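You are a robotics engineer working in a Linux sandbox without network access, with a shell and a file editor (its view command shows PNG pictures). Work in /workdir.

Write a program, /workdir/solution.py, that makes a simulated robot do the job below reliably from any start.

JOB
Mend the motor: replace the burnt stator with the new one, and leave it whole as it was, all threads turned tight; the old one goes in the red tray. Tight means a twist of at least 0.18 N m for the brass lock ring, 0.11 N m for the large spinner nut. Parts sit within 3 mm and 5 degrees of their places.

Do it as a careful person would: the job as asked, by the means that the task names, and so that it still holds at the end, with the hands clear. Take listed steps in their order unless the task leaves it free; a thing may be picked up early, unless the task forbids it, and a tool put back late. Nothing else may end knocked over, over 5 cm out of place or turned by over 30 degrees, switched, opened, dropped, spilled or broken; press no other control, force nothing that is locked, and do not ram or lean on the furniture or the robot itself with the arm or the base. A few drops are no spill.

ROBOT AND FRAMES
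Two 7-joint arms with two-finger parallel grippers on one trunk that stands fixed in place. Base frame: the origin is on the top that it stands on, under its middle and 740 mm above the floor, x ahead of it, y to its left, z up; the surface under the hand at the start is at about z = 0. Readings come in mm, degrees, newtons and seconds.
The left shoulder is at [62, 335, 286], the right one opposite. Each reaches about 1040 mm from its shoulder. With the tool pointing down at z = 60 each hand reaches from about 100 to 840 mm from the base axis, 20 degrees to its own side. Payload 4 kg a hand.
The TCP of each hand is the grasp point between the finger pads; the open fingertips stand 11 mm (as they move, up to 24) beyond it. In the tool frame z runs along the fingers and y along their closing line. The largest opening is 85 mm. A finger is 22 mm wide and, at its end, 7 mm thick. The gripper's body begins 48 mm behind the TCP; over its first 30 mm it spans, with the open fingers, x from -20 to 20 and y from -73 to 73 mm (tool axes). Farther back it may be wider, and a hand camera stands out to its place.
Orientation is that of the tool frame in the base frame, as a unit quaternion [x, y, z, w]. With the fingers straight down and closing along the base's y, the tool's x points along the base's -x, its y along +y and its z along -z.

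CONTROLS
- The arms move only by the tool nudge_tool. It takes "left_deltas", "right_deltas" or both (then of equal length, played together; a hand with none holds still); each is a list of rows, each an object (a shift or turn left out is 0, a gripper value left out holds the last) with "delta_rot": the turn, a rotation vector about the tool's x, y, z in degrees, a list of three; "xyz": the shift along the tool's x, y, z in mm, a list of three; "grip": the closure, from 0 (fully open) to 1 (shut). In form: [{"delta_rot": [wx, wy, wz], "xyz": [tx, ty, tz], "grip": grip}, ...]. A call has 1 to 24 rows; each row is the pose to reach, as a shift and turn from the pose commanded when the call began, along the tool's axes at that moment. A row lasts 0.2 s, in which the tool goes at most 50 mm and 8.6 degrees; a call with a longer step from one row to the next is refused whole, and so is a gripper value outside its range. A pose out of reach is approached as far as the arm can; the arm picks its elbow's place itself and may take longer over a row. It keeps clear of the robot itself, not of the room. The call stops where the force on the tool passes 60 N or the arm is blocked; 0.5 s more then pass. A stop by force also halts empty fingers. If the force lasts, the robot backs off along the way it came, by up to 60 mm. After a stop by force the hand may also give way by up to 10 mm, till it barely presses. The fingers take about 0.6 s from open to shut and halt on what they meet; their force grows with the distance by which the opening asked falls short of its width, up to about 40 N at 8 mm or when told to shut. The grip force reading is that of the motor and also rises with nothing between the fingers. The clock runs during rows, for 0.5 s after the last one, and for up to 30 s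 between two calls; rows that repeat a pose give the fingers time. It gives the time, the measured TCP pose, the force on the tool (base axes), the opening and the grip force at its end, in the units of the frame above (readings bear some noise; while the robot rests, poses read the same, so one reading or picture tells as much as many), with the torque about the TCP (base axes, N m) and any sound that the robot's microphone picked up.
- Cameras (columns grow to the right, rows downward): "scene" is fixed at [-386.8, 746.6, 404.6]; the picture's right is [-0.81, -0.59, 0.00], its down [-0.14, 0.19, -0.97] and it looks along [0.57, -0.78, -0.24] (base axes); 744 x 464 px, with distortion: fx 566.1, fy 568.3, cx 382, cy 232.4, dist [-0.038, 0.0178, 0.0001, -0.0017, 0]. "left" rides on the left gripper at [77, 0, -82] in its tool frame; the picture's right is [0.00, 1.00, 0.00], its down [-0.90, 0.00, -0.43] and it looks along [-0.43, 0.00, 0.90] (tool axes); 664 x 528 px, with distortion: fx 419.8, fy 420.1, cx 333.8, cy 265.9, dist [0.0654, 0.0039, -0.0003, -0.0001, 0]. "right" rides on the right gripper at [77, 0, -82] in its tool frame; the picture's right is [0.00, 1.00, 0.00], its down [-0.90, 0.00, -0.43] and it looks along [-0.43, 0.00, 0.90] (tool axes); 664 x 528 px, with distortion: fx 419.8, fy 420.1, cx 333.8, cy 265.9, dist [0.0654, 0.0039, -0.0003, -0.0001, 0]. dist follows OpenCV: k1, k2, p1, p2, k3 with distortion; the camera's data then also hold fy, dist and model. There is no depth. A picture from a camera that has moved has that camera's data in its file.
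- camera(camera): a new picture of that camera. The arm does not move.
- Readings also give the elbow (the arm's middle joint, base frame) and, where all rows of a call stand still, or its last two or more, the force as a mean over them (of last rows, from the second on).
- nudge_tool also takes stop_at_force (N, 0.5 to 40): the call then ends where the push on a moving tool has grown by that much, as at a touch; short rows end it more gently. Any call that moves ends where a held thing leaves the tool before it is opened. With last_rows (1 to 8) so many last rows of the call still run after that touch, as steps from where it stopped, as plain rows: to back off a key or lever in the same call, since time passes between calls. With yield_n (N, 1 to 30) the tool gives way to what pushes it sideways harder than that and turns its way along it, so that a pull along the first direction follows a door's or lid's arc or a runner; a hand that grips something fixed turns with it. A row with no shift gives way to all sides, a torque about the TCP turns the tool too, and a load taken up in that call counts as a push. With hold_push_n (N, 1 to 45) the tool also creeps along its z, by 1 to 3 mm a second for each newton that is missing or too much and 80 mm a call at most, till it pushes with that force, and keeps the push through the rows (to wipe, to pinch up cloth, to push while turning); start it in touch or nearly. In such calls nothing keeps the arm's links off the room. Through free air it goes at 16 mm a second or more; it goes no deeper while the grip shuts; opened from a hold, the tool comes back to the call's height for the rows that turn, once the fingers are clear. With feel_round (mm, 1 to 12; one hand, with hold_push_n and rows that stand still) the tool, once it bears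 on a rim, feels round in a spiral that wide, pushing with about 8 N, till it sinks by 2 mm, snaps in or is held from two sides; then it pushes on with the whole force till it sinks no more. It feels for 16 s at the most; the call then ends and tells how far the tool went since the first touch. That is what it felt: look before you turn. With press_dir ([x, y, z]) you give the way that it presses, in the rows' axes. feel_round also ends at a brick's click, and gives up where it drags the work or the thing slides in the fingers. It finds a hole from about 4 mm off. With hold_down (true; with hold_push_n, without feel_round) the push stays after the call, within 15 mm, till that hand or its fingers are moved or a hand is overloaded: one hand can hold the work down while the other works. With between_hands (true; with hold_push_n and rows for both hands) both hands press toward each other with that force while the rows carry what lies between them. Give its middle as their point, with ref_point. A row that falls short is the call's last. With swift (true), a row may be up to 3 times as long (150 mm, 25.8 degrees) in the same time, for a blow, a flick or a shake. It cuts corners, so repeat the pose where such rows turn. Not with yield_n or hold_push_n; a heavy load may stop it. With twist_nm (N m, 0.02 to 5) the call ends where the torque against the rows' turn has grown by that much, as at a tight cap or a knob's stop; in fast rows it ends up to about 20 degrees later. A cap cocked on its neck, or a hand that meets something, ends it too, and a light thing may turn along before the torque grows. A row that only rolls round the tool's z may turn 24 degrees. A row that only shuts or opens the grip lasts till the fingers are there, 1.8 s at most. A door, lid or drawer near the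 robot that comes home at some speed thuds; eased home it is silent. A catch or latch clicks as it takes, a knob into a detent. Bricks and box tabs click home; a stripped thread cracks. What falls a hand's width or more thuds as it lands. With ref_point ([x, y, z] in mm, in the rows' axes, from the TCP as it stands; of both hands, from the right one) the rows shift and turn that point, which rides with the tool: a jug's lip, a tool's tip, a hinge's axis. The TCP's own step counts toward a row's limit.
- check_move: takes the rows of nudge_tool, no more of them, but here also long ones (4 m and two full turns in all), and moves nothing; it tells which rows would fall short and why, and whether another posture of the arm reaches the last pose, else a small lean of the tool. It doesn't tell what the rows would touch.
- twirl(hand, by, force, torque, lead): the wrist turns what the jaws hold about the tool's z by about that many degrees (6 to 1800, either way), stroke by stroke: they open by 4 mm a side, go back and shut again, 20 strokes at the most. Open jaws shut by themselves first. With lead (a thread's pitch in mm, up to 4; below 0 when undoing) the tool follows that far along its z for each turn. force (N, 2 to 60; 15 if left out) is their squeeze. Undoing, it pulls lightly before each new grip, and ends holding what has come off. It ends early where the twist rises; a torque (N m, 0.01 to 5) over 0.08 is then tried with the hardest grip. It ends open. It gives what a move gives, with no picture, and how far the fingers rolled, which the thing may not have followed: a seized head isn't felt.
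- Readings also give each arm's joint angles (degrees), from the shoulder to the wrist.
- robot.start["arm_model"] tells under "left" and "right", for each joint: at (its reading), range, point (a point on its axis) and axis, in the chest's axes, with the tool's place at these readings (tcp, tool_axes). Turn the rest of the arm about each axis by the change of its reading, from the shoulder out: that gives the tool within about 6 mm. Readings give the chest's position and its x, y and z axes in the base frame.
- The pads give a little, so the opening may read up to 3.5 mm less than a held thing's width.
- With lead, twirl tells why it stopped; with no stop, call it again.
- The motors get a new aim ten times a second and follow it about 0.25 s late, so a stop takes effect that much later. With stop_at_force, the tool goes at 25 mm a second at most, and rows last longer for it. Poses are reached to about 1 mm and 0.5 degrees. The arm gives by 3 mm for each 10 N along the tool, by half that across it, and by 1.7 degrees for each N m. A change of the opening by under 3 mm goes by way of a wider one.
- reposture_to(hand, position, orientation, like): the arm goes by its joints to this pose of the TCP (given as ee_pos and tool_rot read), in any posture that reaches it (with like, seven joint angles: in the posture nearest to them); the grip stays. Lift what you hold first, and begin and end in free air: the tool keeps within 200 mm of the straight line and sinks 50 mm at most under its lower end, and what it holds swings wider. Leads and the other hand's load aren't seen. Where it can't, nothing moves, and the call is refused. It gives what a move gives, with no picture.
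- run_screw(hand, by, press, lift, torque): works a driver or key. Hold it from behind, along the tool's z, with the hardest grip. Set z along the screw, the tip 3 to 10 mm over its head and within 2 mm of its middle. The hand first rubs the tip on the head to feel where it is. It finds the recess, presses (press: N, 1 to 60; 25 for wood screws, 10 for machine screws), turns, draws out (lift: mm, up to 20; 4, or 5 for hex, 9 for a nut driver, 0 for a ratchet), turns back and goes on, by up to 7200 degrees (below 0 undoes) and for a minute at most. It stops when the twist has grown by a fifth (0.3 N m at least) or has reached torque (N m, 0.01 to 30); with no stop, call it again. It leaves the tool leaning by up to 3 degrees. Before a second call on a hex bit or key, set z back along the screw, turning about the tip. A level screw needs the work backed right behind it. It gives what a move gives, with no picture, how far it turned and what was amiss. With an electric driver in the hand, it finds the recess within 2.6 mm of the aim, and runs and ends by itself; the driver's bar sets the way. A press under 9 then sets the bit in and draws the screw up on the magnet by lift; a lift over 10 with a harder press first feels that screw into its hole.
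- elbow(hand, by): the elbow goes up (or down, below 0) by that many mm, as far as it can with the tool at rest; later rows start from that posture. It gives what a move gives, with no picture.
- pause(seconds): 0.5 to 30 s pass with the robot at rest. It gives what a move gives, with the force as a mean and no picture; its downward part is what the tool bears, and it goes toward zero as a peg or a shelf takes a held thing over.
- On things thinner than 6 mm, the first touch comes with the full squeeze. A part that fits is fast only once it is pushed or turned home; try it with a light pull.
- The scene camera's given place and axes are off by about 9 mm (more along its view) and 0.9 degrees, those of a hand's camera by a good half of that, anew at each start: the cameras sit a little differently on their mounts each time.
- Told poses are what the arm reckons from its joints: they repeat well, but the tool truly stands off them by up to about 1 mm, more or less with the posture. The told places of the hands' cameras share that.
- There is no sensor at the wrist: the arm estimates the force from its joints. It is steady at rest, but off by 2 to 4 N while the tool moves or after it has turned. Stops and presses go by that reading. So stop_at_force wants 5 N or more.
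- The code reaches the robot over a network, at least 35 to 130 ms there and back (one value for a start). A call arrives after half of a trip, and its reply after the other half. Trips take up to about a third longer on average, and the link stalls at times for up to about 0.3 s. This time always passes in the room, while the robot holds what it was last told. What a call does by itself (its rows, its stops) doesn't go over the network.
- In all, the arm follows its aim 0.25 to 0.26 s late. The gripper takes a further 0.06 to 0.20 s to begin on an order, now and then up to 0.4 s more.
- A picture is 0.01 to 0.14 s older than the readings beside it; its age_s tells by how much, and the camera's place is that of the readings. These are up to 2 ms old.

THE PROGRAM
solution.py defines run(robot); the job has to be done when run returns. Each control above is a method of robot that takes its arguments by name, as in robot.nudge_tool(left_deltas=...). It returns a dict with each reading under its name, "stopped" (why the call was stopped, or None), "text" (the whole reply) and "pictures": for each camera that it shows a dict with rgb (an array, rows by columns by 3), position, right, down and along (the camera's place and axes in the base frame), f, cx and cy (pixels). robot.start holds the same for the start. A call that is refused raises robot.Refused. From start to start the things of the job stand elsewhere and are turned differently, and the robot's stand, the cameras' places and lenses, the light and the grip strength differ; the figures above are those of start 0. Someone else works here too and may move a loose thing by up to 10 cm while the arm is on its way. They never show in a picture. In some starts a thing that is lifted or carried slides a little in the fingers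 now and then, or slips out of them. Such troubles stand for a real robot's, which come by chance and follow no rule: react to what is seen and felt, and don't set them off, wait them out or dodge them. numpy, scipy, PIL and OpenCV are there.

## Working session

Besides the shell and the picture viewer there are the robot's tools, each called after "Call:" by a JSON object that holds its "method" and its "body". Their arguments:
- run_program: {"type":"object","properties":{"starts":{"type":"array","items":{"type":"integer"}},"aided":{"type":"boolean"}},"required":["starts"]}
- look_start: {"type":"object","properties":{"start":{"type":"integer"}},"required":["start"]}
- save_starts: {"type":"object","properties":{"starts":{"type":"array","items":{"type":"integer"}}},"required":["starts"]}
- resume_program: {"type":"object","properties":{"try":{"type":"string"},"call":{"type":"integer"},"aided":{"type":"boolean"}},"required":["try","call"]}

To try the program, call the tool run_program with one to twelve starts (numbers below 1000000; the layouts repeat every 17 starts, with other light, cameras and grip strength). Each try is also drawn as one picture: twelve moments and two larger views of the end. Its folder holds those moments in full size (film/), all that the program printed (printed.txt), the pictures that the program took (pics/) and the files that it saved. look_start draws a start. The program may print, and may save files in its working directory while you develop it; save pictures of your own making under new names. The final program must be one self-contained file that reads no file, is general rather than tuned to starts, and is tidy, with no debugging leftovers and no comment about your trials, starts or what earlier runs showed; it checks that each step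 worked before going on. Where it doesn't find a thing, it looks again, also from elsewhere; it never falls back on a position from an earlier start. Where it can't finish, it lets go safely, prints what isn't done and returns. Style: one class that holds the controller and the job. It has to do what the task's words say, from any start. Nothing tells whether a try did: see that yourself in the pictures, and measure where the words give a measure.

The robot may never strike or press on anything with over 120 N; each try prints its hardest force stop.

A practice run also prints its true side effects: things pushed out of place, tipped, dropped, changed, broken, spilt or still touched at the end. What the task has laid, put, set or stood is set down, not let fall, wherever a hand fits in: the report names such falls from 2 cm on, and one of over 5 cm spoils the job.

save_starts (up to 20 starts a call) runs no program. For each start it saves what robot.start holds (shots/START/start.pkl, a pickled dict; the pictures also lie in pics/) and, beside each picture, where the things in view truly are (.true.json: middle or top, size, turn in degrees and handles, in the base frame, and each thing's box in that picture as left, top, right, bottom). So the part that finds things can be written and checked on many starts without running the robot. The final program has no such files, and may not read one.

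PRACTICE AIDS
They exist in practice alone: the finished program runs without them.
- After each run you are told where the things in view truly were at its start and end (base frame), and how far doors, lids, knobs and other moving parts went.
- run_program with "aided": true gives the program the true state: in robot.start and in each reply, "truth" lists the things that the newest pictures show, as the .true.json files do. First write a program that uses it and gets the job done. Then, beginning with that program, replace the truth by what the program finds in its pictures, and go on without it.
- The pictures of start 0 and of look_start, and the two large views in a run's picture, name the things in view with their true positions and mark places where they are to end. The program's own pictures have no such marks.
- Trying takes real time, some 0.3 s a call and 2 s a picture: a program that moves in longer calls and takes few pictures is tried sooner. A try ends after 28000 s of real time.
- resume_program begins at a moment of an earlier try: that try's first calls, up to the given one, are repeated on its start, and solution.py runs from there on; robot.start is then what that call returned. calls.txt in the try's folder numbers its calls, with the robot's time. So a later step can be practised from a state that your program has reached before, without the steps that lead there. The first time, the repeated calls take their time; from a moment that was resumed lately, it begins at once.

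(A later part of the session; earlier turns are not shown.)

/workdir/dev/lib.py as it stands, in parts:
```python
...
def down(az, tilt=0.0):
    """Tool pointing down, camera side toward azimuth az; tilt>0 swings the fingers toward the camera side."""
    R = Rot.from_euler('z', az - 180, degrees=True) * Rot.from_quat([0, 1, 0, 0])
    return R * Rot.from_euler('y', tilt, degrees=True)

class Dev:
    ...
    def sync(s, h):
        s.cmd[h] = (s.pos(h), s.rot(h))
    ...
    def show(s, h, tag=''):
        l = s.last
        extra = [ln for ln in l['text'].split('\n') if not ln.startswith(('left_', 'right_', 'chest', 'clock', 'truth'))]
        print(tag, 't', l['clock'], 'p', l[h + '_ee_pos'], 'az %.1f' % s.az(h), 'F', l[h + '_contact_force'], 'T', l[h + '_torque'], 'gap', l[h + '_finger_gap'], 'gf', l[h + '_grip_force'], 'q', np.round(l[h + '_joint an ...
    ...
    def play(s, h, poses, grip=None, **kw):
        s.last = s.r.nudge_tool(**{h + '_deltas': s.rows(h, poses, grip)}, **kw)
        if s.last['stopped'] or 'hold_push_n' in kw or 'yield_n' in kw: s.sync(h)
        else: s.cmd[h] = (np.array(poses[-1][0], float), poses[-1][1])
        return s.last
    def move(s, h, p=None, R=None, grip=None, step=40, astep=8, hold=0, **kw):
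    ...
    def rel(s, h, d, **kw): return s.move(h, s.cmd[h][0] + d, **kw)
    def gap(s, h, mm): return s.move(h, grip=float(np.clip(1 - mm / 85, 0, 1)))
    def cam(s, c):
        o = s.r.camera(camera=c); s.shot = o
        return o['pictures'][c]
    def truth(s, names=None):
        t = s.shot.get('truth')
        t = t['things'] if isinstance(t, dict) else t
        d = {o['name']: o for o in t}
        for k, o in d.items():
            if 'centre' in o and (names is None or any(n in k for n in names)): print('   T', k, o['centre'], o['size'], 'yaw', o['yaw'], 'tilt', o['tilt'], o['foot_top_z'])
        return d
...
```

View /workdir/runs/002_start0/film.png

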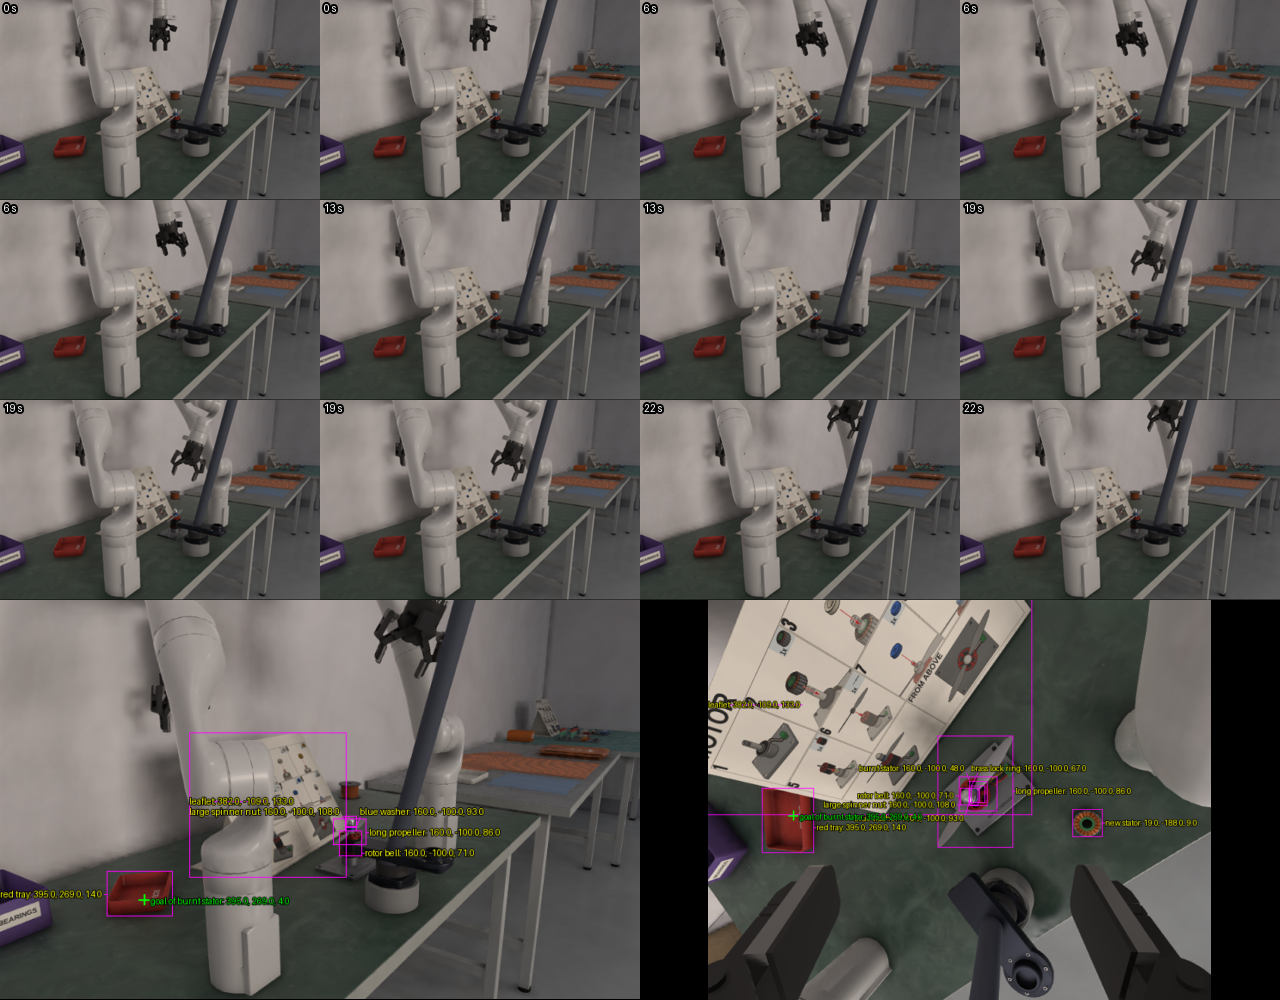

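```bash
cd /workdir; cat > dev/kin.py <<'EOF'
import numpy as np, pickle, json, cv2
from scipy.spatial.transform import Rotation as Rot
from scipy.optimize import least_squares
def load(s): return pickle.load(open(f'/workdir/shots/{s}/start.pkl','rb'))
def proj(p,X):
    X=np.atleast_2d(X).astype(float)
    R=np.array([p['right'],p['down'],p['along']]); c=(X-np.array(p['position']))@R.T
    K=np.array([[p['f'],0,p['cx']],[0,p.get('fy',p['f']),p['cy']],[0,0,1]])
    return cv2.projectPoints(c,np.zeros(3),np.zeros(3),K,np.array(p.get('dist',np.zeros(5)),float))[0].reshape(-1,2)
def ray(p,uv):
    K=np.array([[p['f'],0,p['cx']],[0,p.get('fy',p['f']),p['cy']],[0,0,1]])
    n=cv2.undistortPoints(np.array(uv,float).reshape(-1,1,2),K,np.array(p['dist'],float)).reshape(-1,2)
    R=np.array([p['right'],p['down'],p['along']])
    return np.c_[n,np.ones(len(n))]@R
def onz(p,uv,z):
    d=ray(p,uv); o=np.array(p['position']); return o+d*((z-o[2])/d[:,2:3])
def loadpic(path):
    p=json.load(open(path[:-4]+'.json')); p['rgb']=cv2.imread(path)[:,:,::-1].copy(); return p
def circ(c,r,z,n=48):
    a=np.linspace(0,2*np.pi,n,endpoint=False); return np.c_[c[0]+r*np.cos(a),c[1]+r*np.sin(a),np.full(n,z)]
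EOF
python3 - <<'EOF'
import sys; sys.path.insert(0,'dev')
from kin import *
for s in range(17):
    d=load(s); m=d['arm_model']
    print(s,m['left']['point'][0],m['right']['point'][0],np.round(m['left']['at']),np.round(m['right']['at']),[(d['pictures'][c]['rgb'].shape[:2],d['pictures'][c]['f'],d['pictures'][c].get('model')) for c in ('scene','left')])
tiles=[]
for s in [7,12,15,3,8,5]:
    p=load(s)['pictures']['scene']; im=cv2.resize(p['rgb'],None,fx=2,fy=2)
    def pl(X,c=(0,255,0),cl=True): cv2.polylines(im,[(proj(p,X)*2+.5).astype(np.int32)],cl,c,1)
    pl(circ((0,0),46,0)); pl(circ((0,0),46,40)); pl(np.array([[0,0,0],[0,0,500]]),(255,0,0))
    for z in (110,200,300,400,500): pl(circ((0,0),17,z))
    for z in (90,110): pl(np.array([[85,25,z],[85,-25,z],[-100,-25,z],[-100,25,z]]),(255,255,0))
    u=int(proj(p,[0,0,100])[0,0]*2); u=min(max(u,250),im.shape[1]-250)
    tiles.append(im[-750:,u-250:u+250])
cv2.imwrite('pics/z.png',np.vstack([np.hstack(tiles[:3]),np.hstack(tiles[3:])])[:,:,::-1])
EOF
```

```text
0 [60.0, 330.0, -128.3] [60.0, -330.0, -128.3] [ 24.  38. -18.  54.  11.  89. 142.] [115. -28.  72.  98.  26.  92. 135.] [((464, 744), 566.1, 'radial'), ((528, 664), 419.8, 'radial')]
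1 [60.0, 330.0, -128.3] [60.0, -330.0, -128.3] [ 34.  31. -13.  55.   6.  95. 136.] [ 94. -22.  63. 100.  20.  90. 147.] [((464, 744), 601.0, 'radial'), ((528, 664), 419.8, 'radial')]
2 [60.0, 330.0, -128.3] [60.0, -330.0, -128.3] [ 20.  23. -19.  73.   7.  85. 141.] [  30.   28.   64.   86.  -25.   82. -145.] [((464, 744), 601.0, 'radial'), ((528, 664), 419.8, 'radial')]
3 [60.0, 330.0, -128.3] [60.0, -330.0, -128.3] [-16.  29. -50.  82.  22.  80. 146.] [  2.  21. -38.  83.  13.  80. 140.] [((464, 744), 601.0, 'radial'), ((528, 664), 419.8, 'radial')]
4 [60.0, 330.0, -128.3] [60.0, -330.0, -128.3] [ -8.  14. -38.  82.   8.  87. 150.] [ 20.  10. -20.  89.   4.  82. 139.] [((464, 744), 601.0, 'radial'), ((528, 664), 419.8, 'radial')]
5 [60.0, 330.0, -128.3] [60.0, -330.0, -128.3] [ 33.  29. -12.  54.   6.  97. 137.] [119. -32.  73. 102.  30.  88. 130.] [((464, 744), 601.0, 'radial'), ((528, 664), 419.8, 'radial')]
6 [60.0, 330.0, -128.3] [60.0, -330.0, -128.3] [ 21.  10. -20.  84.   3.  87. 139.] [  34.   28.   65.   81.  -25.   87. -151.] [((464, 744), 601.0, 'radial'), ((528, 664), 419.8, 'radial')]
7 [60.0, 330.0, -128.3] [60.0, -330.0, -128.3] [-13.   5. -29.  93.   2.  83. 164.] [ 28.  12. -14.  84.   3.  84. 138.] [((464, 744), 601.0, 'radial'), ((528, 664), 419.8, 'radial')]
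8 [60.0, 330.0, -128.3] [60.0, -330.0, -128.3] [-34.  25. -77.  94.  25.  81. 134.] [  3.  21. -37.  82.  13.  81. 140.] [((464, 744), 601.0, 'radial'), ((528, 664), 419.8, 'radial')]
9 [60.0, 330.0, -128.3] [60.0, -330.0, -128.3] [115. -48.  67. 101.  44.  99. 131.] [ 42.  15.   0.  79.   0.  86. 138.] [((464, 744), 601.0, 'radial'), ((528, 664), 419.8, 'radial')]
10 [60.0, 330.0, -128.3] [60.0, -330.0, -128.3] [ 25.  39. -18.  50.  11.  93. 142.] [  27.   25.   67.   77.  -23.   92. -144.] [((464, 744), 601.0, 'radial'), ((528, 664), 419.8, 'radial')]
11 [60.0, 330.0, -128.3] [60.0, -330.0, -128.3] [ -26.   24.   20.   79.   -8.   78. -135.] [ 52.  25.   4.  61.  -2.  94. 131.] [((464, 744), 501.5, 'radial'), ((528, 664), 419.8, 'radial')]
12 [60.0, 330.0, -128.3] [60.0, -330.0, -128.3] [-57.  34. -95.  88.  34.  94. 144.] [ 33.  16. -11.  87.   3.  77. 135.] [((464, 744), 540.6, 'radial'), ((528, 664), 419.8, 'radial')]
13 [60.0, 330.0, -128.3] [60.0, -330.0, -128.3] [ 50.  37.  14.  40.  -9. 104. 139.] [-25.  34. -63.  91.  31.  74. 137.] [((464, 744), 601.0, 'radial'), ((528, 664), 419.8, 'radial')]
14 [60.0, 330.0, -128.3] [60.0, -330.0, -128.3] [ 43.  33.   3.  45.  -2. 101. 139.] [  23.   14.   58.   90.  -12.   83. -144.] [((464, 744), 570.6, 'radial'), ((528, 664), 419.8, 'radial')]
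15 [60.0, 330.0, -128.3] [60.0, -330.0, -128.3] [ 39.  27.   2.  61.  -1.  92. 143.] [  34.   19.   64.   80.  -17.   91. -151.] [((464, 744), 601.0, 'radial'), ((528, 664), 419.8, 'radial')]
16 [60.0, 330.0, -128.3] [60.0, -330.0, -128.3] [   5.    9.   32.   86.   -5.   86. -153.] [ 49.  21.   3.  73.  -1.  86. 134.] [((464, 744), 601.0, 'radial'), ((528, 664), 419.8, 'radial')]
```

View /workdir/pics/z.png

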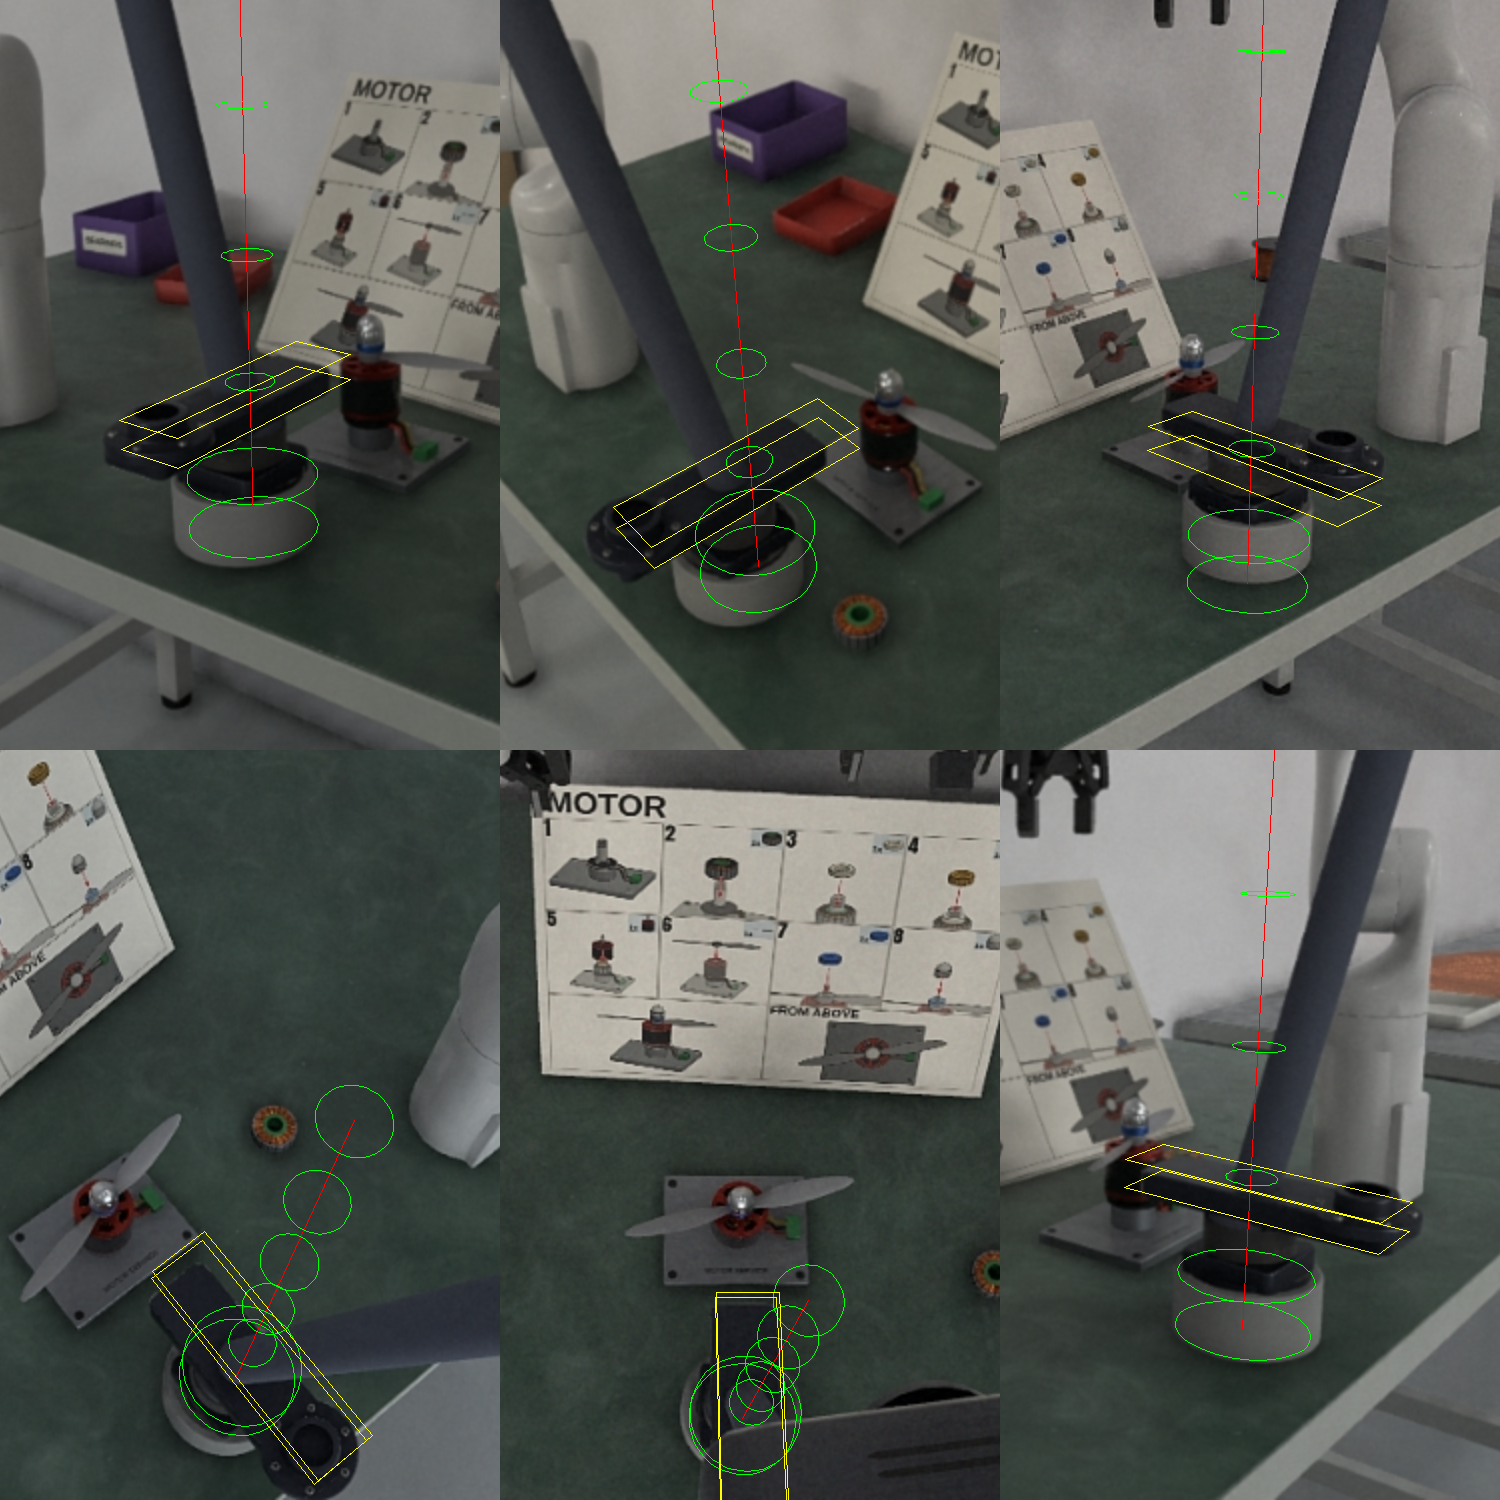

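```bash
cd /workdir; cat > dev/e1.py <<'EOF'
def run(robot):
    d = Dev(robot); h = 'left'
    M = np.array([160, -100, 0.])
    d.move('right', [330, -560, 420]); d.show('right')
    d.move(h, [400, 30, 400], down(180)); d.show(h)
    d.move(h, [160, -60, 330], down(90)); d.show(h); d.cam(h)
    d.move(h, M + [0, 0, 170], down(90)); d.show(h); d.cam(h)
    d.move(h, M + [0, 0, 135], down(90)); d.show(h); d.cam(h)
    d.move(h, M + [0, 20, 140], down(90, -30)); d.show(h); d.cam(h)
    d.move(h, M + [0, 40, 140], down(90, -50)); d.show(h); d.cam(h)
    d.move(h, M + [0, 0, 200], down(90)); d.show(h)
    d.move(h, M + [0, 0, 170], down(0)); d.show(h); d.cam(h)
    T = d.truth(['new'])
    c = np.array(T['new stator']['centre'])
    d.move(h, c + [0, 0, 170], down(0, 0)); d.show(h); d.cam(h)
    d.move(h, c + [0, 0, 60], down(0, 0)); d.show(h); d.cam(h); d.cam('scene')
    d.move(h, c + [0, 0, 170], down(0, 0)); d.show(h)
    d.move(h, [200, -60, 300], down(90)); d.show(h)
    d.move(h, [230, -20, 290], down(170, -30)); d.show(h); d.cam(h)
    d.move(h, [280, 10, 250], down(170, -30)); d.show(h); d.cam(h)
    d.move(h, [250, 10, 180], down(170, -30)); d.show(h); d.cam(h)
EOF
cat dev/lib.py dev/e1.py > solution.py
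cat > dev/sheet.py <<'EOF'
import sys,glob,os
from PIL import Image, ImageDraw
# usage: sheet.py out cols scale files...   (env CROP=l,t,r,b)
out,cols,sc=sys.argv[1],int(sys.argv[2]),float(sys.argv[3]); fs=sys.argv[4:]
ims=[]
for f in fs:
    im=Image.open(f).convert('RGB')
    if os.environ.get('CROP'): im=im.crop(tuple(map(int,os.environ['CROP'].split(','))))
    im=im.resize((int(im.width*sc),int(im.height*sc)),Image.LANCZOS)
    if os.environ.get('GAIN'): g=float(os.environ['GAIN']); im=im.point(lambda v:int(255*(v/255)**(1/g)))
    ImageDraw.Draw(im).text((3,3),f.split('/')[-3][-12:]+'/'+f.split('/')[-1] if f.count('/')>=2 else f,fill=(255,255,0)); ims.append(im)
w=max(i.width for i in ims);h=max(i.height for i in ims)
W=Image.new('RGB',(w*cols,h*((len(ims)+cols-1)//cols)))
for i,im in enumerate(ims): W.paste(im,((i%cols)*w,(i//cols)*h))
W.save(out)
EOF
```

```text
(no output)
```

Call:
{"method": "run_program", "body": {"starts": [0], "aided": true}}

```text
start 0: the program ran to its end; ended at 31 s after 28 calls; force stops 0; side effects: none; picture: runs/003_start0/film.png
truly, at the start (base frame, mm): long propeller middle [160.0, -100.0, 86.0], turned -75.0 degrees; blue washer middle [160.0, -100.0, 93.0], turned -90.0 degrees; rotor bell middle [160.0, -100.0, 71.0], turned -90.0 degrees; large spinner nut middle [160.0, -100.0, 108.0], turned -90.0 degrees; scrap top [395.0, 269.0, 4.0], turned 138.0 degrees; leaflet middle [382.0, -109.0, 133.0], turned -82.0 degrees; red tray middle [395.0, 269.0, 14.0], turned 138.0 degrees
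truly, at the end (base frame, mm): long propeller middle [160.0, -100.0, 86.0], turned -75.0 degrees; blue washer middle [160.0, -100.0, 93.0], turned -90.0 degrees; rotor bell middle [160.0, -100.0, 71.0], turned -90.0 degrees; large spinner nut middle [160.0, -100.0, 108.0], turned -90.0 degrees; scrap top [395.0, 269.0, 4.0], turned 138.0 degrees; red tray middle [395.0, 269.0, 14.0], turned 138.0 degrees; leaflet middle [382.0, -109.0, 133.0], turned -82.0 degrees
ft hand out of reach, approached as far as the arm can: row 3 (row 3: joint 4 at its end (1 is at the shoulder); short by 9.0 mm and 9.0 degrees)', "left joints allow a turn about the tool's z of: [140.0, -280.0]"]
 t 17.5 p [160.0, -117.6, 193.1] az 90.0 F [-3.2, -1.0, -2.3] T [0.36, -0.48, -0.21] gap 85.1 gf 0.0 q [42, 60, -85, 83, 55, 96, 147] stop None ["left joints allow a turn about the tool's z of: [40.0, -360.0]"]
 t 19.4 p [159.2, -115.0, 179.2] az 47.6 F [-4.5, -1.7, -1.9] T [0.4, -0.69, -0.1] gap 85.1 gf 0.1 q [45, 80, -111, 85, 74, 117, 176] stop None ['left hand out of reach, approached as far as the arm can: row 6 (row 6: joint 6, 7 at its end (1 is at the shoulder); short by 1.0 mm and 3.0 degrees)', "left joints allow a turn about the tool's z of: [0.0, -360.0]"]
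   T new stator [19.0, -188.0, 9.0] [40.0, 40.0, 18.0] yaw 93.0 tilt 0 [0.0, 18.0]
 t 20.3 p [157.4, -119.3, 178.2] az 47.7 F [-6.5, -0.8, -2.9] T [0.41, -0.98, -0.14] gap 85.1 gf 0.0 q [46, 80, -111, 84, 75, 117, 176] stop None ['left hand out of reach, approached as far as the arm can: row 1 (row 1: joint 6, 7 at its end (1 is at the shoulder); short by 28.0 mm and 0.0 degrees)', "left joints allow a turn about the tool's z of: [0.0, -360.0]"]
 t 21.5 p [157.4, -102.8, 70.0] az 47.7 F [-4.2, -1.5, -1.9] T [0.43, -0.55, -0.19] gap 85.1 gf 0.0 q [41, 84, -97, 95, 77, 102, 174] stop None ["left joints allow a turn about the tool's z of: [0.0, -360.0]"]
 t 22.9 p [157.0, -118.8, 178.7] az 47.7 F [-4.6, 0.7, -1.1] T [0.06, -0.57, -0.11] gap 85.1 gf 0.0 q [46, 80, -111, 85, 75, 117, 175] stop None ["left joints allow a turn about the tool's z of: [0.0, -360.0]"]
 t 25.9 p [181.9, 80.2, 330.8] az 138.7 F [-2.0, -1.8, -1.3] T [0.25, -0.45, -0.14] gap 85.1 gf 0.1 q [6, 39, -107, 100, 33, 100, 107] stop None ["left joints allow a turn about the tool's z of: [90.0, -320.0]"]
 t 28.6 p [172.2, 130.8, 328.1] az -145.9 F [1.6, -2.7, 1.1] T [0.11, -0.02, 0.04] gap 85.1 gf 0.2 q [37, 16, -67, 106, 29, 102, 33] stop None ["left joints allow a turn about the tool's z of: [170.0, -220.0]"]
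 t 29.7 p [183.6, 193.6, 296.9] az -146.4 F [2.2, -2.0, 1.3] T [0.16, 0.24, 0.05] gap 85.1 gf 0.0 q [22, 4, -69, 119, 26, 89, 44] stop None ["left joints allow a turn about the tool's z of: [180.0, -220.0]"]
 t 30.8 p [163.1, 181.5, 223.6] az -146.1 F [1.9, -1.6, 0.0] T [0.3, 0.06, 0.12] gap 85.1 gf 0.0 q [44, 19, -60, 126, 30, 83, 21] stop None ["left joints allow a turn about the tool's z of: [150.0, -210.0]"]
```

```bash
cd /workdir; head -8 runs/003_start0/printed.txt | cut -c1-400; python3 dev/sheet.py pics/z.png 3 0.8 $(ls runs/003_start0/pics/*_left.png | sed -n 2,7p)
```

```text
 t 2.3 p [330.1, -560.2, 420.3] az 179.9 F [-0.3, 0.5, 0.2] T [-0.08, 0.0, 0.08] gap 85.1 gf 0.0 q [89, -46, 60, 81, 45, 118, 166] stop None ["right joints allow a turn about the tool's z of: [360.0, 0.0]"]
 t 3.9 p [399.6, 29.8, 399.9] az -180.0 F [0.6, 0.2, 0.7] T [-0.03, -0.02, -0.08] gap 85.1 gf 0.1 q [28, 21, -22, 65, 8, 95, 132] stop None ["left joints allow a turn about the tool's z of: [50.0, -330.0]"]
 t 6.9 p [160.1, -60.5, 330.2] az 90.0 F [-2.2, -1.8, -3.3] T [0.44, -0.41, -0.12] gap 85.1 gf 0.0 q [34, 22, -60, 86, 19, 83, 175] stop None ["left joints allow a turn about the tool's z of: [40.0, -360.0]"]
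 t 8.5 p [159.3, -99.9, 170.1] az 90.0 F [-3.4, -1.3, -2.2] T [0.4, -0.5, -0.08] gap 85.1 gf 0.0 q [41, 39, -58, 98, 36, 64, 160] stop None ["left joints allow a turn about the tool's z of: [40.0, -360.0]"]
 t 9.4 p [159.6, -100.3, 135.2] az 90.0 F [-2.9, -1.2, -2.1] T [0.4, -0.57, -0.09] gap 85.1 gf 0.2 q [42, 42, -55, 101, 40, 59, 157] stop None ["left joints allow a turn about the tool's z of: [40.0, -360.0]"]
 t 11.5 p [159.6, -80.6, 140.4] az 90.2 F [-1.5, -1.3, -4.5] T [0.18, -0.22, 0.13] gap 85.1 gf 0.1 q [30, 26, -50, 134, 96, 11, 105] stop None ["left joints allow a turn about the tool's z of: [150.0, -280.0]"]
 t 13.7 p [160.3, -68.9, 140.1] az 89.9 F [-1.0, -1.0, -4.5] T [0.06, -0.16, 0.06] gap 85.1 gf 0.0 q [16, 41, -68, 145, 141, 32, 69] stop None ['left hand out of reach, approached as far as the arm can: row 3 (row 3: joint 4 at its end (1 is at the shoulder); short by 9.0 mm and 9.0 degrees)', "left joints allow a turn about the tool's z of: [140.0, -280.0]"]
 t 17.5 p [160.0, -117.6, 193.1] az 90.0 F [-3.2, -1.0, -2.3] T [0.36, -0.48, -0.21] gap 85.1 gf 0.0 q [42, 60, -85, 83, 55, 96, 147] stop None ["left joints allow a turn about the tool's z of: [40.0, -360.0]"]
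```

View /workdir/pics/z.png

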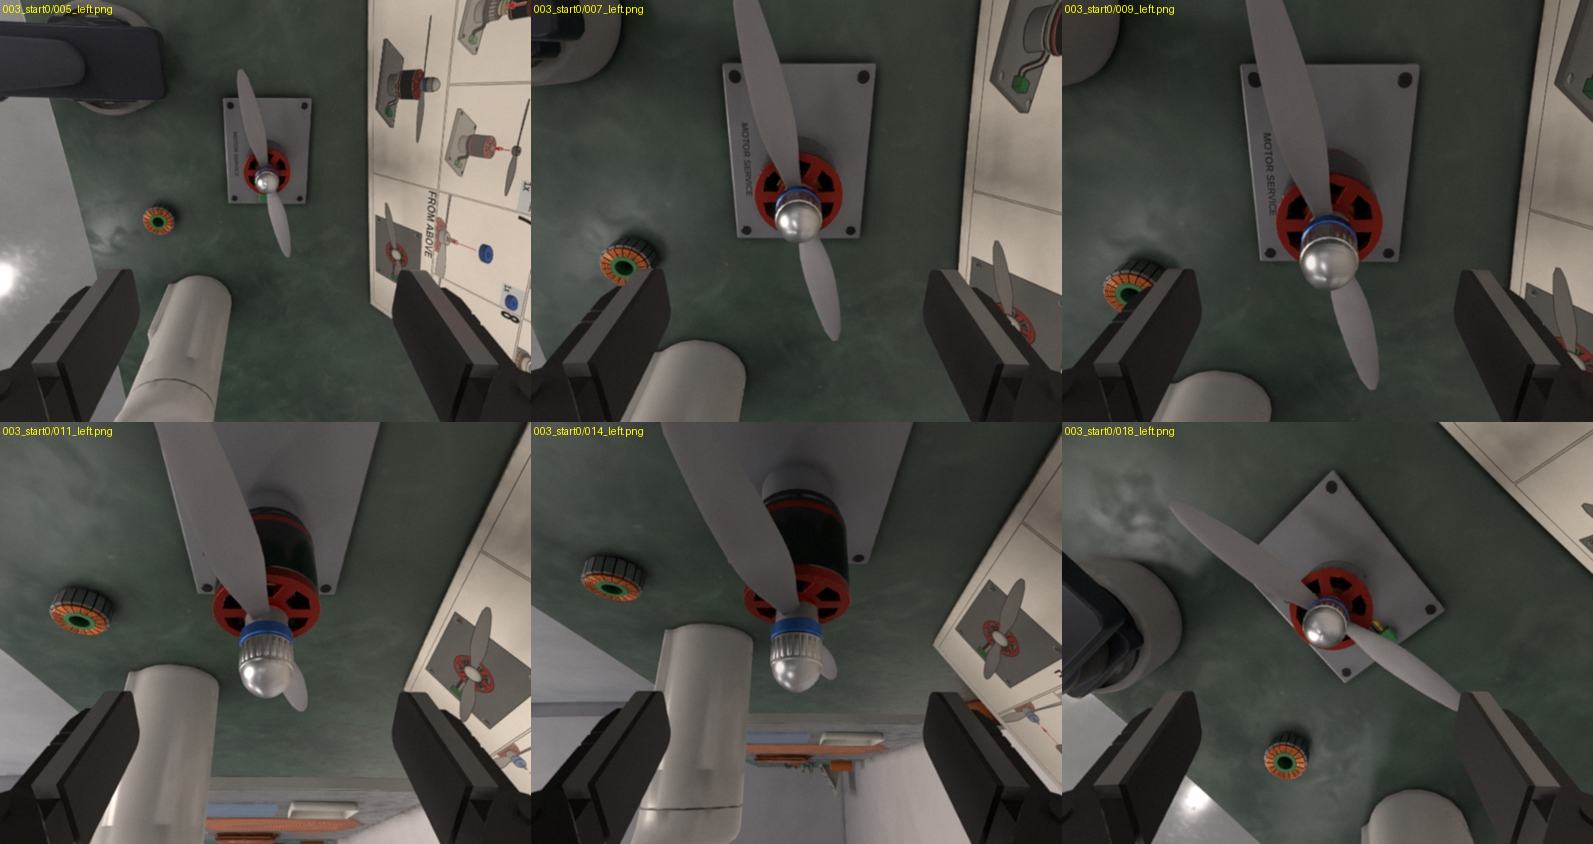

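```bash
cd /workdir; python3 - <<'EOF'
s=open('dev/lib.py').read()
s=s.replace("""        if s.last['stopped'] or 'hold_push_n' in kw or 'yield_n' in kw: s.sync(h)
""","""        if 'out of reach' in s.last['text']:
            s.show(h, 'SHORT'); s.sync(h); raise RuntimeError('short')
        if s.last['stopped'] or 'hold_push_n' in kw or 'yield_n' in kw: s.sync(h)
""")
s=s.replace("""('left_', 'right_', 'chest', 'clock', 'truth')""","""('left_', 'right_', 'chest', 'clock', 'truth', 'left joints', 'right joints')""")
s+='''
    def repost(s, h, p, R, like=None):
        kw = {} if like is None else dict(like=list(map(float, like)))
        s.last = s.r.reposture_to(hand=h, position=list(map(float, p)), orientation=R.as_quat().tolist(), **kw)
        s.cmd[h] = (np.array(p, float), R); s.show(h, 'repost')
    def pause(s, h, t=0.5, tag='pause'):
        s.last = s.r.pause(seconds=t); s.show(h, tag)
    def twirl(s, h, **kw):
        s.last = s.r.twirl(hand=h, **kw); s.sync(h); s.show(h, 'twirl')
'''
open('dev/lib.py','w').write(s)
EOF
cat > dev/e1.py <<'EOF'
def run(robot):
    d = Dev(robot); h = 'left'
    M = np.array([160, -100, 0.]); N = ['bell', 'prop', 'nut', 'wash']
    d.move('right', [330, -560, 400]); d.show('right')
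    d.move(h, [380, 100, 400], down(180)); d.show(h)
    d.repost(h, [300, 100, 400], down(60), [45, 10, 0, 80, 0, 90, -100])
    d.move(h, [200, 60, 200], down(60), grip=1); d.show(h)
    d.move(h, [200, 60, 40], hold=2); d.show(h)
    for g in (0, 22, 40, 50, 85):
        d.gap(h, g); d.show(h, 'gap')
        d.move(h, [200, 60, 5], step=2, stop_at_force=6); d.show(h, 'touch')
        d.pause(h)
        d.move(h, [200, 60, 32], down(60), hold=2); d.show(h)
    d.move(h, [200, 60, 170]); d.show(h)
    d.move(h, M + [0, 0, 170], down(105)); d.show(h); d.cam(h)
    d.move(h, M + [0, 0, 82], grip=0.2, step=20, hold=2); d.show(h); d.cam(h); d.truth(N)
    d.gap(h, 0); d.show(h, 'grip'); d.pause(h); d.cam(h); d.truth(N)
    for i in range(5):
        d.rel(h, [0, 0, 1], hold=3); d.show(h, 'pull')
    d.cam(h); d.truth()
EOF
cat dev/lib.py dev/e1.py > solution.py
```

```text
(no output)
```

Call:
{"method": "run_program", "body": {"starts": [0], "aided": true}}

```text
start 0: the program ran to its end; ended at 65 s after 39 calls; force stops 0; side effects: ms bell is still touched; picture: runs/004_start0/film.png
truly, at the start (base frame, mm): long propeller middle [160.0, -100.0, 86.0], turned -75.0 degrees; blue washer middle [160.0, -100.0, 93.0], turned -90.0 degrees; rotor bell middle [160.0, -100.0, 71.0], turned -90.0 degrees; large spinner nut middle [160.0, -100.0, 108.0], turned -90.0 degrees; scrap top [395.0, 269.0, 4.0], turned 138.0 degrees; leaflet middle [382.0, -109.0, 133.0], turned -82.0 degrees; red tray middle [395.0, 269.0, 14.0], turned 138.0 degrees
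truly, at the end (base frame, mm): new stator middle [19.0, -188.0, 9.0], turned 93.0 degrees; long propeller middle [160.0, -100.0, 91.0], turned -75.0 degrees; blue washer middle [160.0, -100.0, 99.0], turned -90.0 degrees; brass lock ring middle [160.0, -100.0, 67.0], turned -90.0 degrees; rotor bell middle [160.0, -100.0, 76.0], turned -90.0 degrees; large spinner nut middle [160.0, -100.0, 113.0], turned -90.0 degrees; burnt stator middle [160.0, -100.0, 48.0], turned -90.0 degrees; scrap top [395.0, 269.0, 4.0], turned 138.0 degrees; leaflet middle [382.0, -109.0, 133.0], turned -82.0 degrees; orange wire reel middle [530.0, -660.0, 25.0], turned -90.0 degrees; red tray middle [395.0, 269.0, 14.0], turned 138.0 degrees
 [160.0, -100.0, 71.0] [49.0, 49.0, 67.0] yaw -90.0 tilt 0 [37.0, 104.0]
   T large spinner nut [160.0, -100.0, 108.0] [22.0, 22.0, 23.0] yaw -90.0 tilt 0 [96.0, 119.0]
grip t 56.2 p [159.6, -99.2, 82.2] az 104.8 F [-1.2, -0.8, 0.3] T [0.21, -0.24, -0.04] gap 48.5 gf 39.5 q [93, 36, 24, 106, -21, 42, -162] stop None []
pause t 57.3 p [159.6, -99.2, 82.2] az 104.8 F [-1.1, -0.8, 0.2] T [0.2, -0.2, -0.08] gap 48.5 gf 39.4 q [93, 36, 24, 106, -21, 42, -162] stop None []
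   T long propeller [160.0, -100.0, 86.0] [200.0, 19.0, 9.0] yaw -75.0 tilt 0 [81.0, 90.0]
   T blue washer [160.0, -100.0, 93.0] [23.0, 23.0, 6.0] yaw -90.0 tilt 0 [90.0, 96.0]
   T rotor bell [160.0, -100.0, 71.0] [49.0, 49.0, 67.0] yaw -90.0 tilt 0 [37.0, 104.0]
   T large spinner nut [160.0, -100.0, 108.0] [22.0, 22.0, 23.0] yaw -90.0 tilt 0 [96.0, 119.0]
pull t 59.5 p [159.6, -99.2, 82.2] az 104.7 F [-0.7, -2.1, -2.3] T [0.23, -0.15, -0.08] gap 48.5 gf 39.6 q [93, 36, 24, 106, -21, 42, -162] stop None []
pull t 60.9 p [159.6, -99.2, 82.2] az 104.7 F [-0.7, -2.3, -6.0] T [0.24, -0.17, -0.11] gap 48.5 gf 39.0 q [93, 36, 24, 106, -21, 42, -162] stop None []
pull t 62.3 p [159.7, -99.1, 85.9] az 104.8 F [-1.0, -2.6, -1.5] T [0.56, -0.13, -0.03] gap 48.5 gf 39.6 q [94, 35, 24, 106, -21, 43, -162] stop None ['heard: pop']
pull t 63.6 p [159.6, -99.1, 86.8] az 104.8 F [-1.1, -3.2, -2.6] T [0.62, -0.14, 0.03] gap 48.5 gf 39.5 q [94, 35, 24, 106, -20, 43, -163] stop None []
pull t 65.0 p [159.1, -99.3, 87.8] az 104.8 F [0.0, -3.4, -1.8] T [0.85, -0.22, 0.05] gap 48.5 gf 39.9 q [94, 35, 25, 106, -20, 43, -163] stop None []
   T new stator [19.0, -188.0, 9.0] [40.0, 40.0, 18.0] yaw 93.0 tilt 0 [0.0, 18.0]
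   T long propeller [160.0, -100.0, 91.0] [200.0, 19.0, 9.0] yaw -75.0 tilt 0 [87.0, 96.0]
   T blue washer [160.0, -100.0, 99.0] [23.0, 23.0, 6.0] yaw -90.0 tilt 0 [96.0, 102.0]
   T brass lock ring [160.0, -100.0, 67.0] [26.0, 26.0, 9.0] yaw -90.0 tilt 0 [63.0, 72.0]
   T rotor bell [160.0, -100.0, 76.0] [49.0, 49.0, 67.0] yaw -90.0 tilt 0 [43.0, 110.0]
   T large spinner nut [160.0, -100.0, 113.0] [22.0, 22.0, 23.0] yaw -90.0 tilt 0 [102.0, 125.0]
   T burnt stator [160.0, -100.0, 48.0] [40.0, 40.0, 18.0] yaw -90.0 tilt 0 [39.0, 57.0]
   T leaflet [382.0, -109.0, 133.0] [420.0, 193.0, 265.0] yaw -82.0 tilt 0 [0.0, 265.0]
   T orange wire reel [530.0, -660.0, 25.0] [80.0, 80.0, 50.0] yaw -90.0 tilt 0 [0.0, 50.0]
   T red tray [395.0, 269.0, 14.0] [130.0, 100.0, 28.0] yaw 138.0 tilt 0 [0.0, 28.0]
```

```bash
cd /workdir; cat runs/004_start0/printed.txt | cut -c1-400
```

```text
 t 2.4 p [330.1, -560.1, 399.8] az 179.9 F [-0.2, 0.9, 0.3] T [-0.13, 0.02, 0.08] gap 85.1 gf 0.0 q [89, -49, 60, 85, 46, 116, 164] stop None []
 t 4.3 p [380.1, 100.0, 399.9] az -180.0 F [-1.0, -2.0, -1.9] T [0.33, -0.33, -0.21] gap 85.1 gf 0.1 q [19, 12, -22, 77, 4, 92, 140] stop None []
repost t 17.2 p [300.5, 99.8, 400.1] az 60.0 F [6.1, -0.4, 0.6] T [-0.31, 0.62, -0.23] gap 85.1 gf 0.0 q [38, 3, -6, 87, 0, 90, -104] stop None []
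 t 19.0 p [199.6, 59.4, 200.2] az 60.3 F [7.0, 0.1, 2.1] T [-0.16, 0.87, -0.19] gap 0.0 gf 32.4 q [54, 8, -9, 120, 2, 52, -125] stop None []
 t 20.8 p [199.8, 60.8, 40.0] az 60.3 F [6.0, -1.5, 2.6] T [0.04, 0.57, -0.2] gap 0.0 gf 32.6 q [59, 30, -4, 133, 7, 17, -130] stop None []
gap t 21.6 p [199.8, 60.6, 40.1] az 60.2 F [6.0, -1.3, 2.7] T [0.0, 0.6, -0.24] gap 0.0 gf 32.2 q [59, 30, -4, 133, 7, 17, -130] stop None []
touch t 24.3 p [200.0, 59.7, 23.6] az 60.2 F [-0.9, 1.4, 1.0] T [-0.18, -0.09, -0.02] gap 0.0 gf 31.7 q [60, 33, -3, 133, 7, 14, -130] stop stopped in row 11 (left hand): the force on the tool changed by as much as was asked; the commanded pose now lies on the row's line, as far along as the tool got ["stopped in row 11 (left hand): the force on the tool changed by as much as was asked; the comman
pause t 25.4 p [200.0, 59.9, 23.7] az 60.2 F [-0.9, 1.0, 1.1] T [-0.11, -0.11, -0.02] gap 0.0 gf 31.6 q [60, 33, -3, 133, 7, 14, -130] stop None []
 t 26.6 p [200.0, 60.3, 32.6] az 59.7 F [-0.4, 1.0, -1.0] T [-0.13, 0.06, -0.07] gap 0.0 gf 32.6 q [59, 32, -4, 133, 7, 16, -129] stop None []
gap t 27.7 p [200.0, 60.4, 32.5] az 59.7 F [-0.3, 0.8, -1.0] T [-0.09, 0.04, -0.05] gap 22.1 gf 0.1 q [59, 32, -4, 133, 7, 16, -129] stop None []
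touch t 29.6 p [199.7, 60.3, 24.1] az 59.7 F [0.7, -0.5, 1.3] T [-0.13, 0.07, 0.01] gap 22.1 gf 0.1 q [60, 33, -3, 133, 7, 14, -129] stop stopped in row 6 (left hand): the force on the tool changed by as much as was asked; the commanded pose now lies on the row's line, as far along as the tool got ["stopped in row 6 (left hand): the force on the tool changed by as much as was asked; the commanded 
pause t 30.6 p [199.8, 60.3, 24.1] az 59.7 F [0.5, -0.6, 0.8] T [-0.06, 0.04, 0.0] gap 22.1 gf 0.0 q [60, 33, -3, 133, 7, 14, -129] stop None []
 t 31.8 p [200.3, 60.0, 31.8] az 60.1 F [-0.2, 0.2, -0.7] T [-0.19, -0.19, 0.12] gap 22.1 gf 0.2 q [60, 32, -4, 133, 7, 16, -129] stop None []
gap t 32.8 p [200.3, 60.0, 31.7] az 60.1 F [0.0, 0.1, -0.5] T [-0.15, -0.14, 0.13] gap 39.9 gf 0.1 q [60, 32, -4, 133, 7, 16, -129] stop None []
touch t 34.7 p [200.2, 59.5, 22.6] az 60.1 F [0.5, 0.9, 3.2] T [-0.12, 0.1, 0.04] gap 39.9 gf 0.1 q [60, 34, -3, 133, 7, 14, -129] stop stopped in row 7 (left hand): the force on the tool changed by as much as was asked; the commanded pose now lies on the row's line, as far along as the tool got ["stopped in row 7 (left hand): the force on the tool changed by as much as was asked; the commanded po
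pause t 35.8 p [200.3, 59.4, 22.6] az 60.1 F [0.3, 1.1, 2.8] T [-0.1, 0.1, 0.02] gap 39.9 gf 0.0 q [60, 34, -3, 133, 7, 14, -129] stop None []
 t 37.0 p [200.6, 60.5, 32.0] az 60.1 F [-0.1, 0.2, 2.0] T [0.09, 0.09, -0.01] gap 39.9 gf 0.0 q [59, 32, -4, 133, 6, 16, -128] stop None []
gap t 38.0 p [200.1, 60.4, 31.8] az 60.1 F [-0.2, 0.2, 1.9] T [0.01, 0.02, -0.01] gap 50.2 gf 0.0 q [60, 32, -4, 133, 6, 16, -129] stop None []
touch t 40.2 p [200.1, 60.1, 21.0] az 60.1 F [2.3, -1.9, 0.0] T [0.24, 0.33, 0.0] gap 50.2 gf 0.1 q [60, 34, -3, 133, 6, 14, -129] stop stopped in row 9 (left hand): the force on the tool changed by as much as was asked; the commanded pose now lies on the row's line, as far along as the tool got ["stopped in row 9 (left hand): the force on the tool changed by as much as was asked; the commanded po
pause t 41.3 p [200.1, 60.0, 21.0] az 60.1 F [2.1, -1.4, 0.0] T [0.22, 0.33, 0.0] gap 50.2 gf 0.0 q [60, 34, -3, 133, 6, 14, -128] stop None []
 t 42.5 p [200.2, 60.5, 31.5] az 60.1 F [-0.4, -0.5, -2.2] T [0.19, -0.03, 0.01] gap 50.2 gf 0.1 q [60, 32, -3, 133, 6, 16, -128] stop None []
gap t 43.7 p [200.1, 60.4, 32.2] az 60.1 F [-0.2, 0.8, -2.0] T [-0.09, 0.03, 0.04] gap 84.8 gf 0.2 q [61, 32, -3, 133, 6, 16, -129] stop None []
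touch t 47.0 p [200.1, 60.3, 10.7] az 60.1 F [-0.7, -2.9, 1.2] T [0.41, -0.04, 0.01] gap 85.1 gf 0.2 q [61, 36, -2, 133, 6, 11, -128] stop stopped in row 14 (left hand): the force on the tool changed by as much as was asked; the commanded pose now lies on the row's line, as far along as the tool got ["stopped in row 14 (left hand): the force on the tool changed by as much as was asked; the command
pause t 48.0 p [200.1, 60.3, 10.7] az 60.0 F [-0.8, -2.7, 0.9] T [0.42, -0.08, -0.02] gap 85.1 gf 0.1 q [61, 35, -2, 133, 6, 11, -128] stop None []
 t 49.2 p [200.0, 60.8, 31.8] az 60.1 F [0.4, -3.4, -0.8] T [0.41, -0.05, -0.12] gap 84.8 gf 0.1 q [61, 32, -2, 133, 5, 15, -128] stop None []
 t 50.6 p [199.5, 60.3, 170.5] az 60.0 F [1.1, -1.9, 2.1] T [0.27, 0.16, -0.05] gap 84.8 gf 0.1 q [59, 11, -5, 124, 2, 46, -124] stop None []
 t 52.4 p [159.2, -99.3, 170.2] az 105.2 F [0.2, 0.3, -0.5] T [-0.07, 0.18, -0.13] gap 84.8 gf 0.0 q [86, 26, 12, 100, -7, 55, -176] stop None []
 t 54.5 p [159.3, -99.2, 81.9] az 104.8 F [-1.6, -0.4, 0.5] T [0.14, -0.25, -0.02] gap 68.0 gf 0.1 q [93, 36, 24, 106, -21, 42, -162] stop None []
   T long propeller [160.0, -100.0, 86.0] [200.0, 19.0, 9.0] yaw -75.0 tilt 0 [81.0, 90.0]
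   T blue washer [160.0, -100.0, 93.0] [23.0, 23.0, 6.0] yaw -90.0 tilt 0 [90.0, 96.0]
   T rotor bell [160.0, -100.0, 71.0] [49.0, 49.0, 67.0] yaw -90.0 tilt 0 [37.0, 104.0]
   T large spinner nut [160.0, -100.0, 108.0] [22.0, 22.0, 23.0] yaw -90.0 tilt 0 [96.0, 119.0]
grip t 56.2 p [159.6, -99.2, 82.2] az 104.8 F [-1.2, -0.8, 0.3] T [0.21, -0.24, -0.04] gap 48.5 gf 39.5 q [93, 36, 24, 106, -21, 42, -162] stop None []
pause t 57.3 p [159.6, -99.2, 82.2] az 104.8 F [-1.1, -0.8, 0.2] T [0.2, -0.2, -0.08] gap 48.5 gf 39.4 q [93, 36, 24, 106, -21, 42, -162] stop None []
   T long propeller [160.0, -100.0, 86.0] [200.0, 19.0, 9.0] yaw -75.0 tilt 0 [81.0, 90.0]
   T blue washer [160.0, -100.0, 93.0] [23.0, 23.0, 6.0] yaw -90.0 tilt 0 [90.0, 96.0]
   T rotor bell [160.0, -100.0, 71.0] [49.0, 49.0, 67.0] yaw -90.0 tilt 0 [37.0, 104.0]
   T large spinner nut [160.0, -100.0, 108.0] [22.0, 22.0, 23.0] yaw -90.0 tilt 0 [96.0, 119.0]
pull t 59.5 p [159.6, -99.2, 82.2] az 104.7 F [-0.7, -2.1, -2.3] T [0.23, -0.15, -0.08] gap 48.5 gf 39.6 q [93, 36, 24, 106, -21, 42, -162] stop None []
pull t 60.9 p [159.6, -99.2, 82.2] az 104.7 F [-0.7, -2.3, -6.0] T [0.24, -0.17, -0.11] gap 48.5 gf 39.0 q [93, 36, 24, 106, -21, 42, -162] stop None []
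pull t 62.3 p [159.7, -99.1, 85.9] az 104.8 F [-1.0, -2.6, -1.5] T [0.56, -0.13, -0.03] gap 48.5 gf 39.6 q [94, 35, 24, 106, -21, 43, -162] stop None ['heard: pop']
pull t 63.6 p [159.6, -99.1, 86.8] az 104.8 F [-1.1, -3.2, -2.6] T [0.62, -0.14, 0.03] gap 48.5 gf 39.5 q [94, 35, 24, 106, -20, 43, -163] stop None []
pull t 65.0 p [159.1, -99.3, 87.8] az 104.8 F [0.0, -3.4, -1.8] T [0.85, -0.22, 0.05] gap 48.5 gf 39.9 q [94, 35, 25, 106, -20, 43, -163] stop None []
   T new stator [19.0, -188.0, 9.0] [40.0, 40.0, 18.0] yaw 93.0 tilt 0 [0.0, 18.0]
   T long propeller [160.0, -100.0, 91.0] [200.0, 19.0, 9.0] yaw -75.0 tilt 0 [87.0, 96.0]
   T blue washer [160.0, -100.0, 99.0] [23.0, 23.0, 6.0] yaw -90.0 tilt 0 [96.0, 102.0]
   T brass lock ring [160.0, -100.0, 67.0] [26.0, 26.0, 9.0] yaw -90.0 tilt 0 [63.0, 72.0]
   T rotor bell [160.0, -100.0, 76.0] [49.0, 49.0, 67.0] yaw -90.0 tilt 0 [43.0, 110.0]
   T large spinner nut [160.0, -100.0, 113.0] [22.0, 22.0, 23.0] yaw -90.0 tilt 0 [102.0, 125.0]
   T burnt stator [160.0, -100.0, 48.0] [40.0, 40.0, 18.0] yaw -90.0 tilt 0 [39.0, 57.0]
   T leaflet [382.0, -109.0, 133.0] [420.0, 193.0, 265.0] yaw -82.0 tilt 0 [0.0, 265.0]
   T orange wire reel [530.0, -660.0, 25.0] [80.0, 80.0, 50.0] yaw -90.0 tilt 0 [0.0, 50.0]
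   T red tray [395.0, 269.0, 14.0] [130.0, 100.0, 28.0] yaw 138.0 tilt 0 [0.0, 28.0]
```

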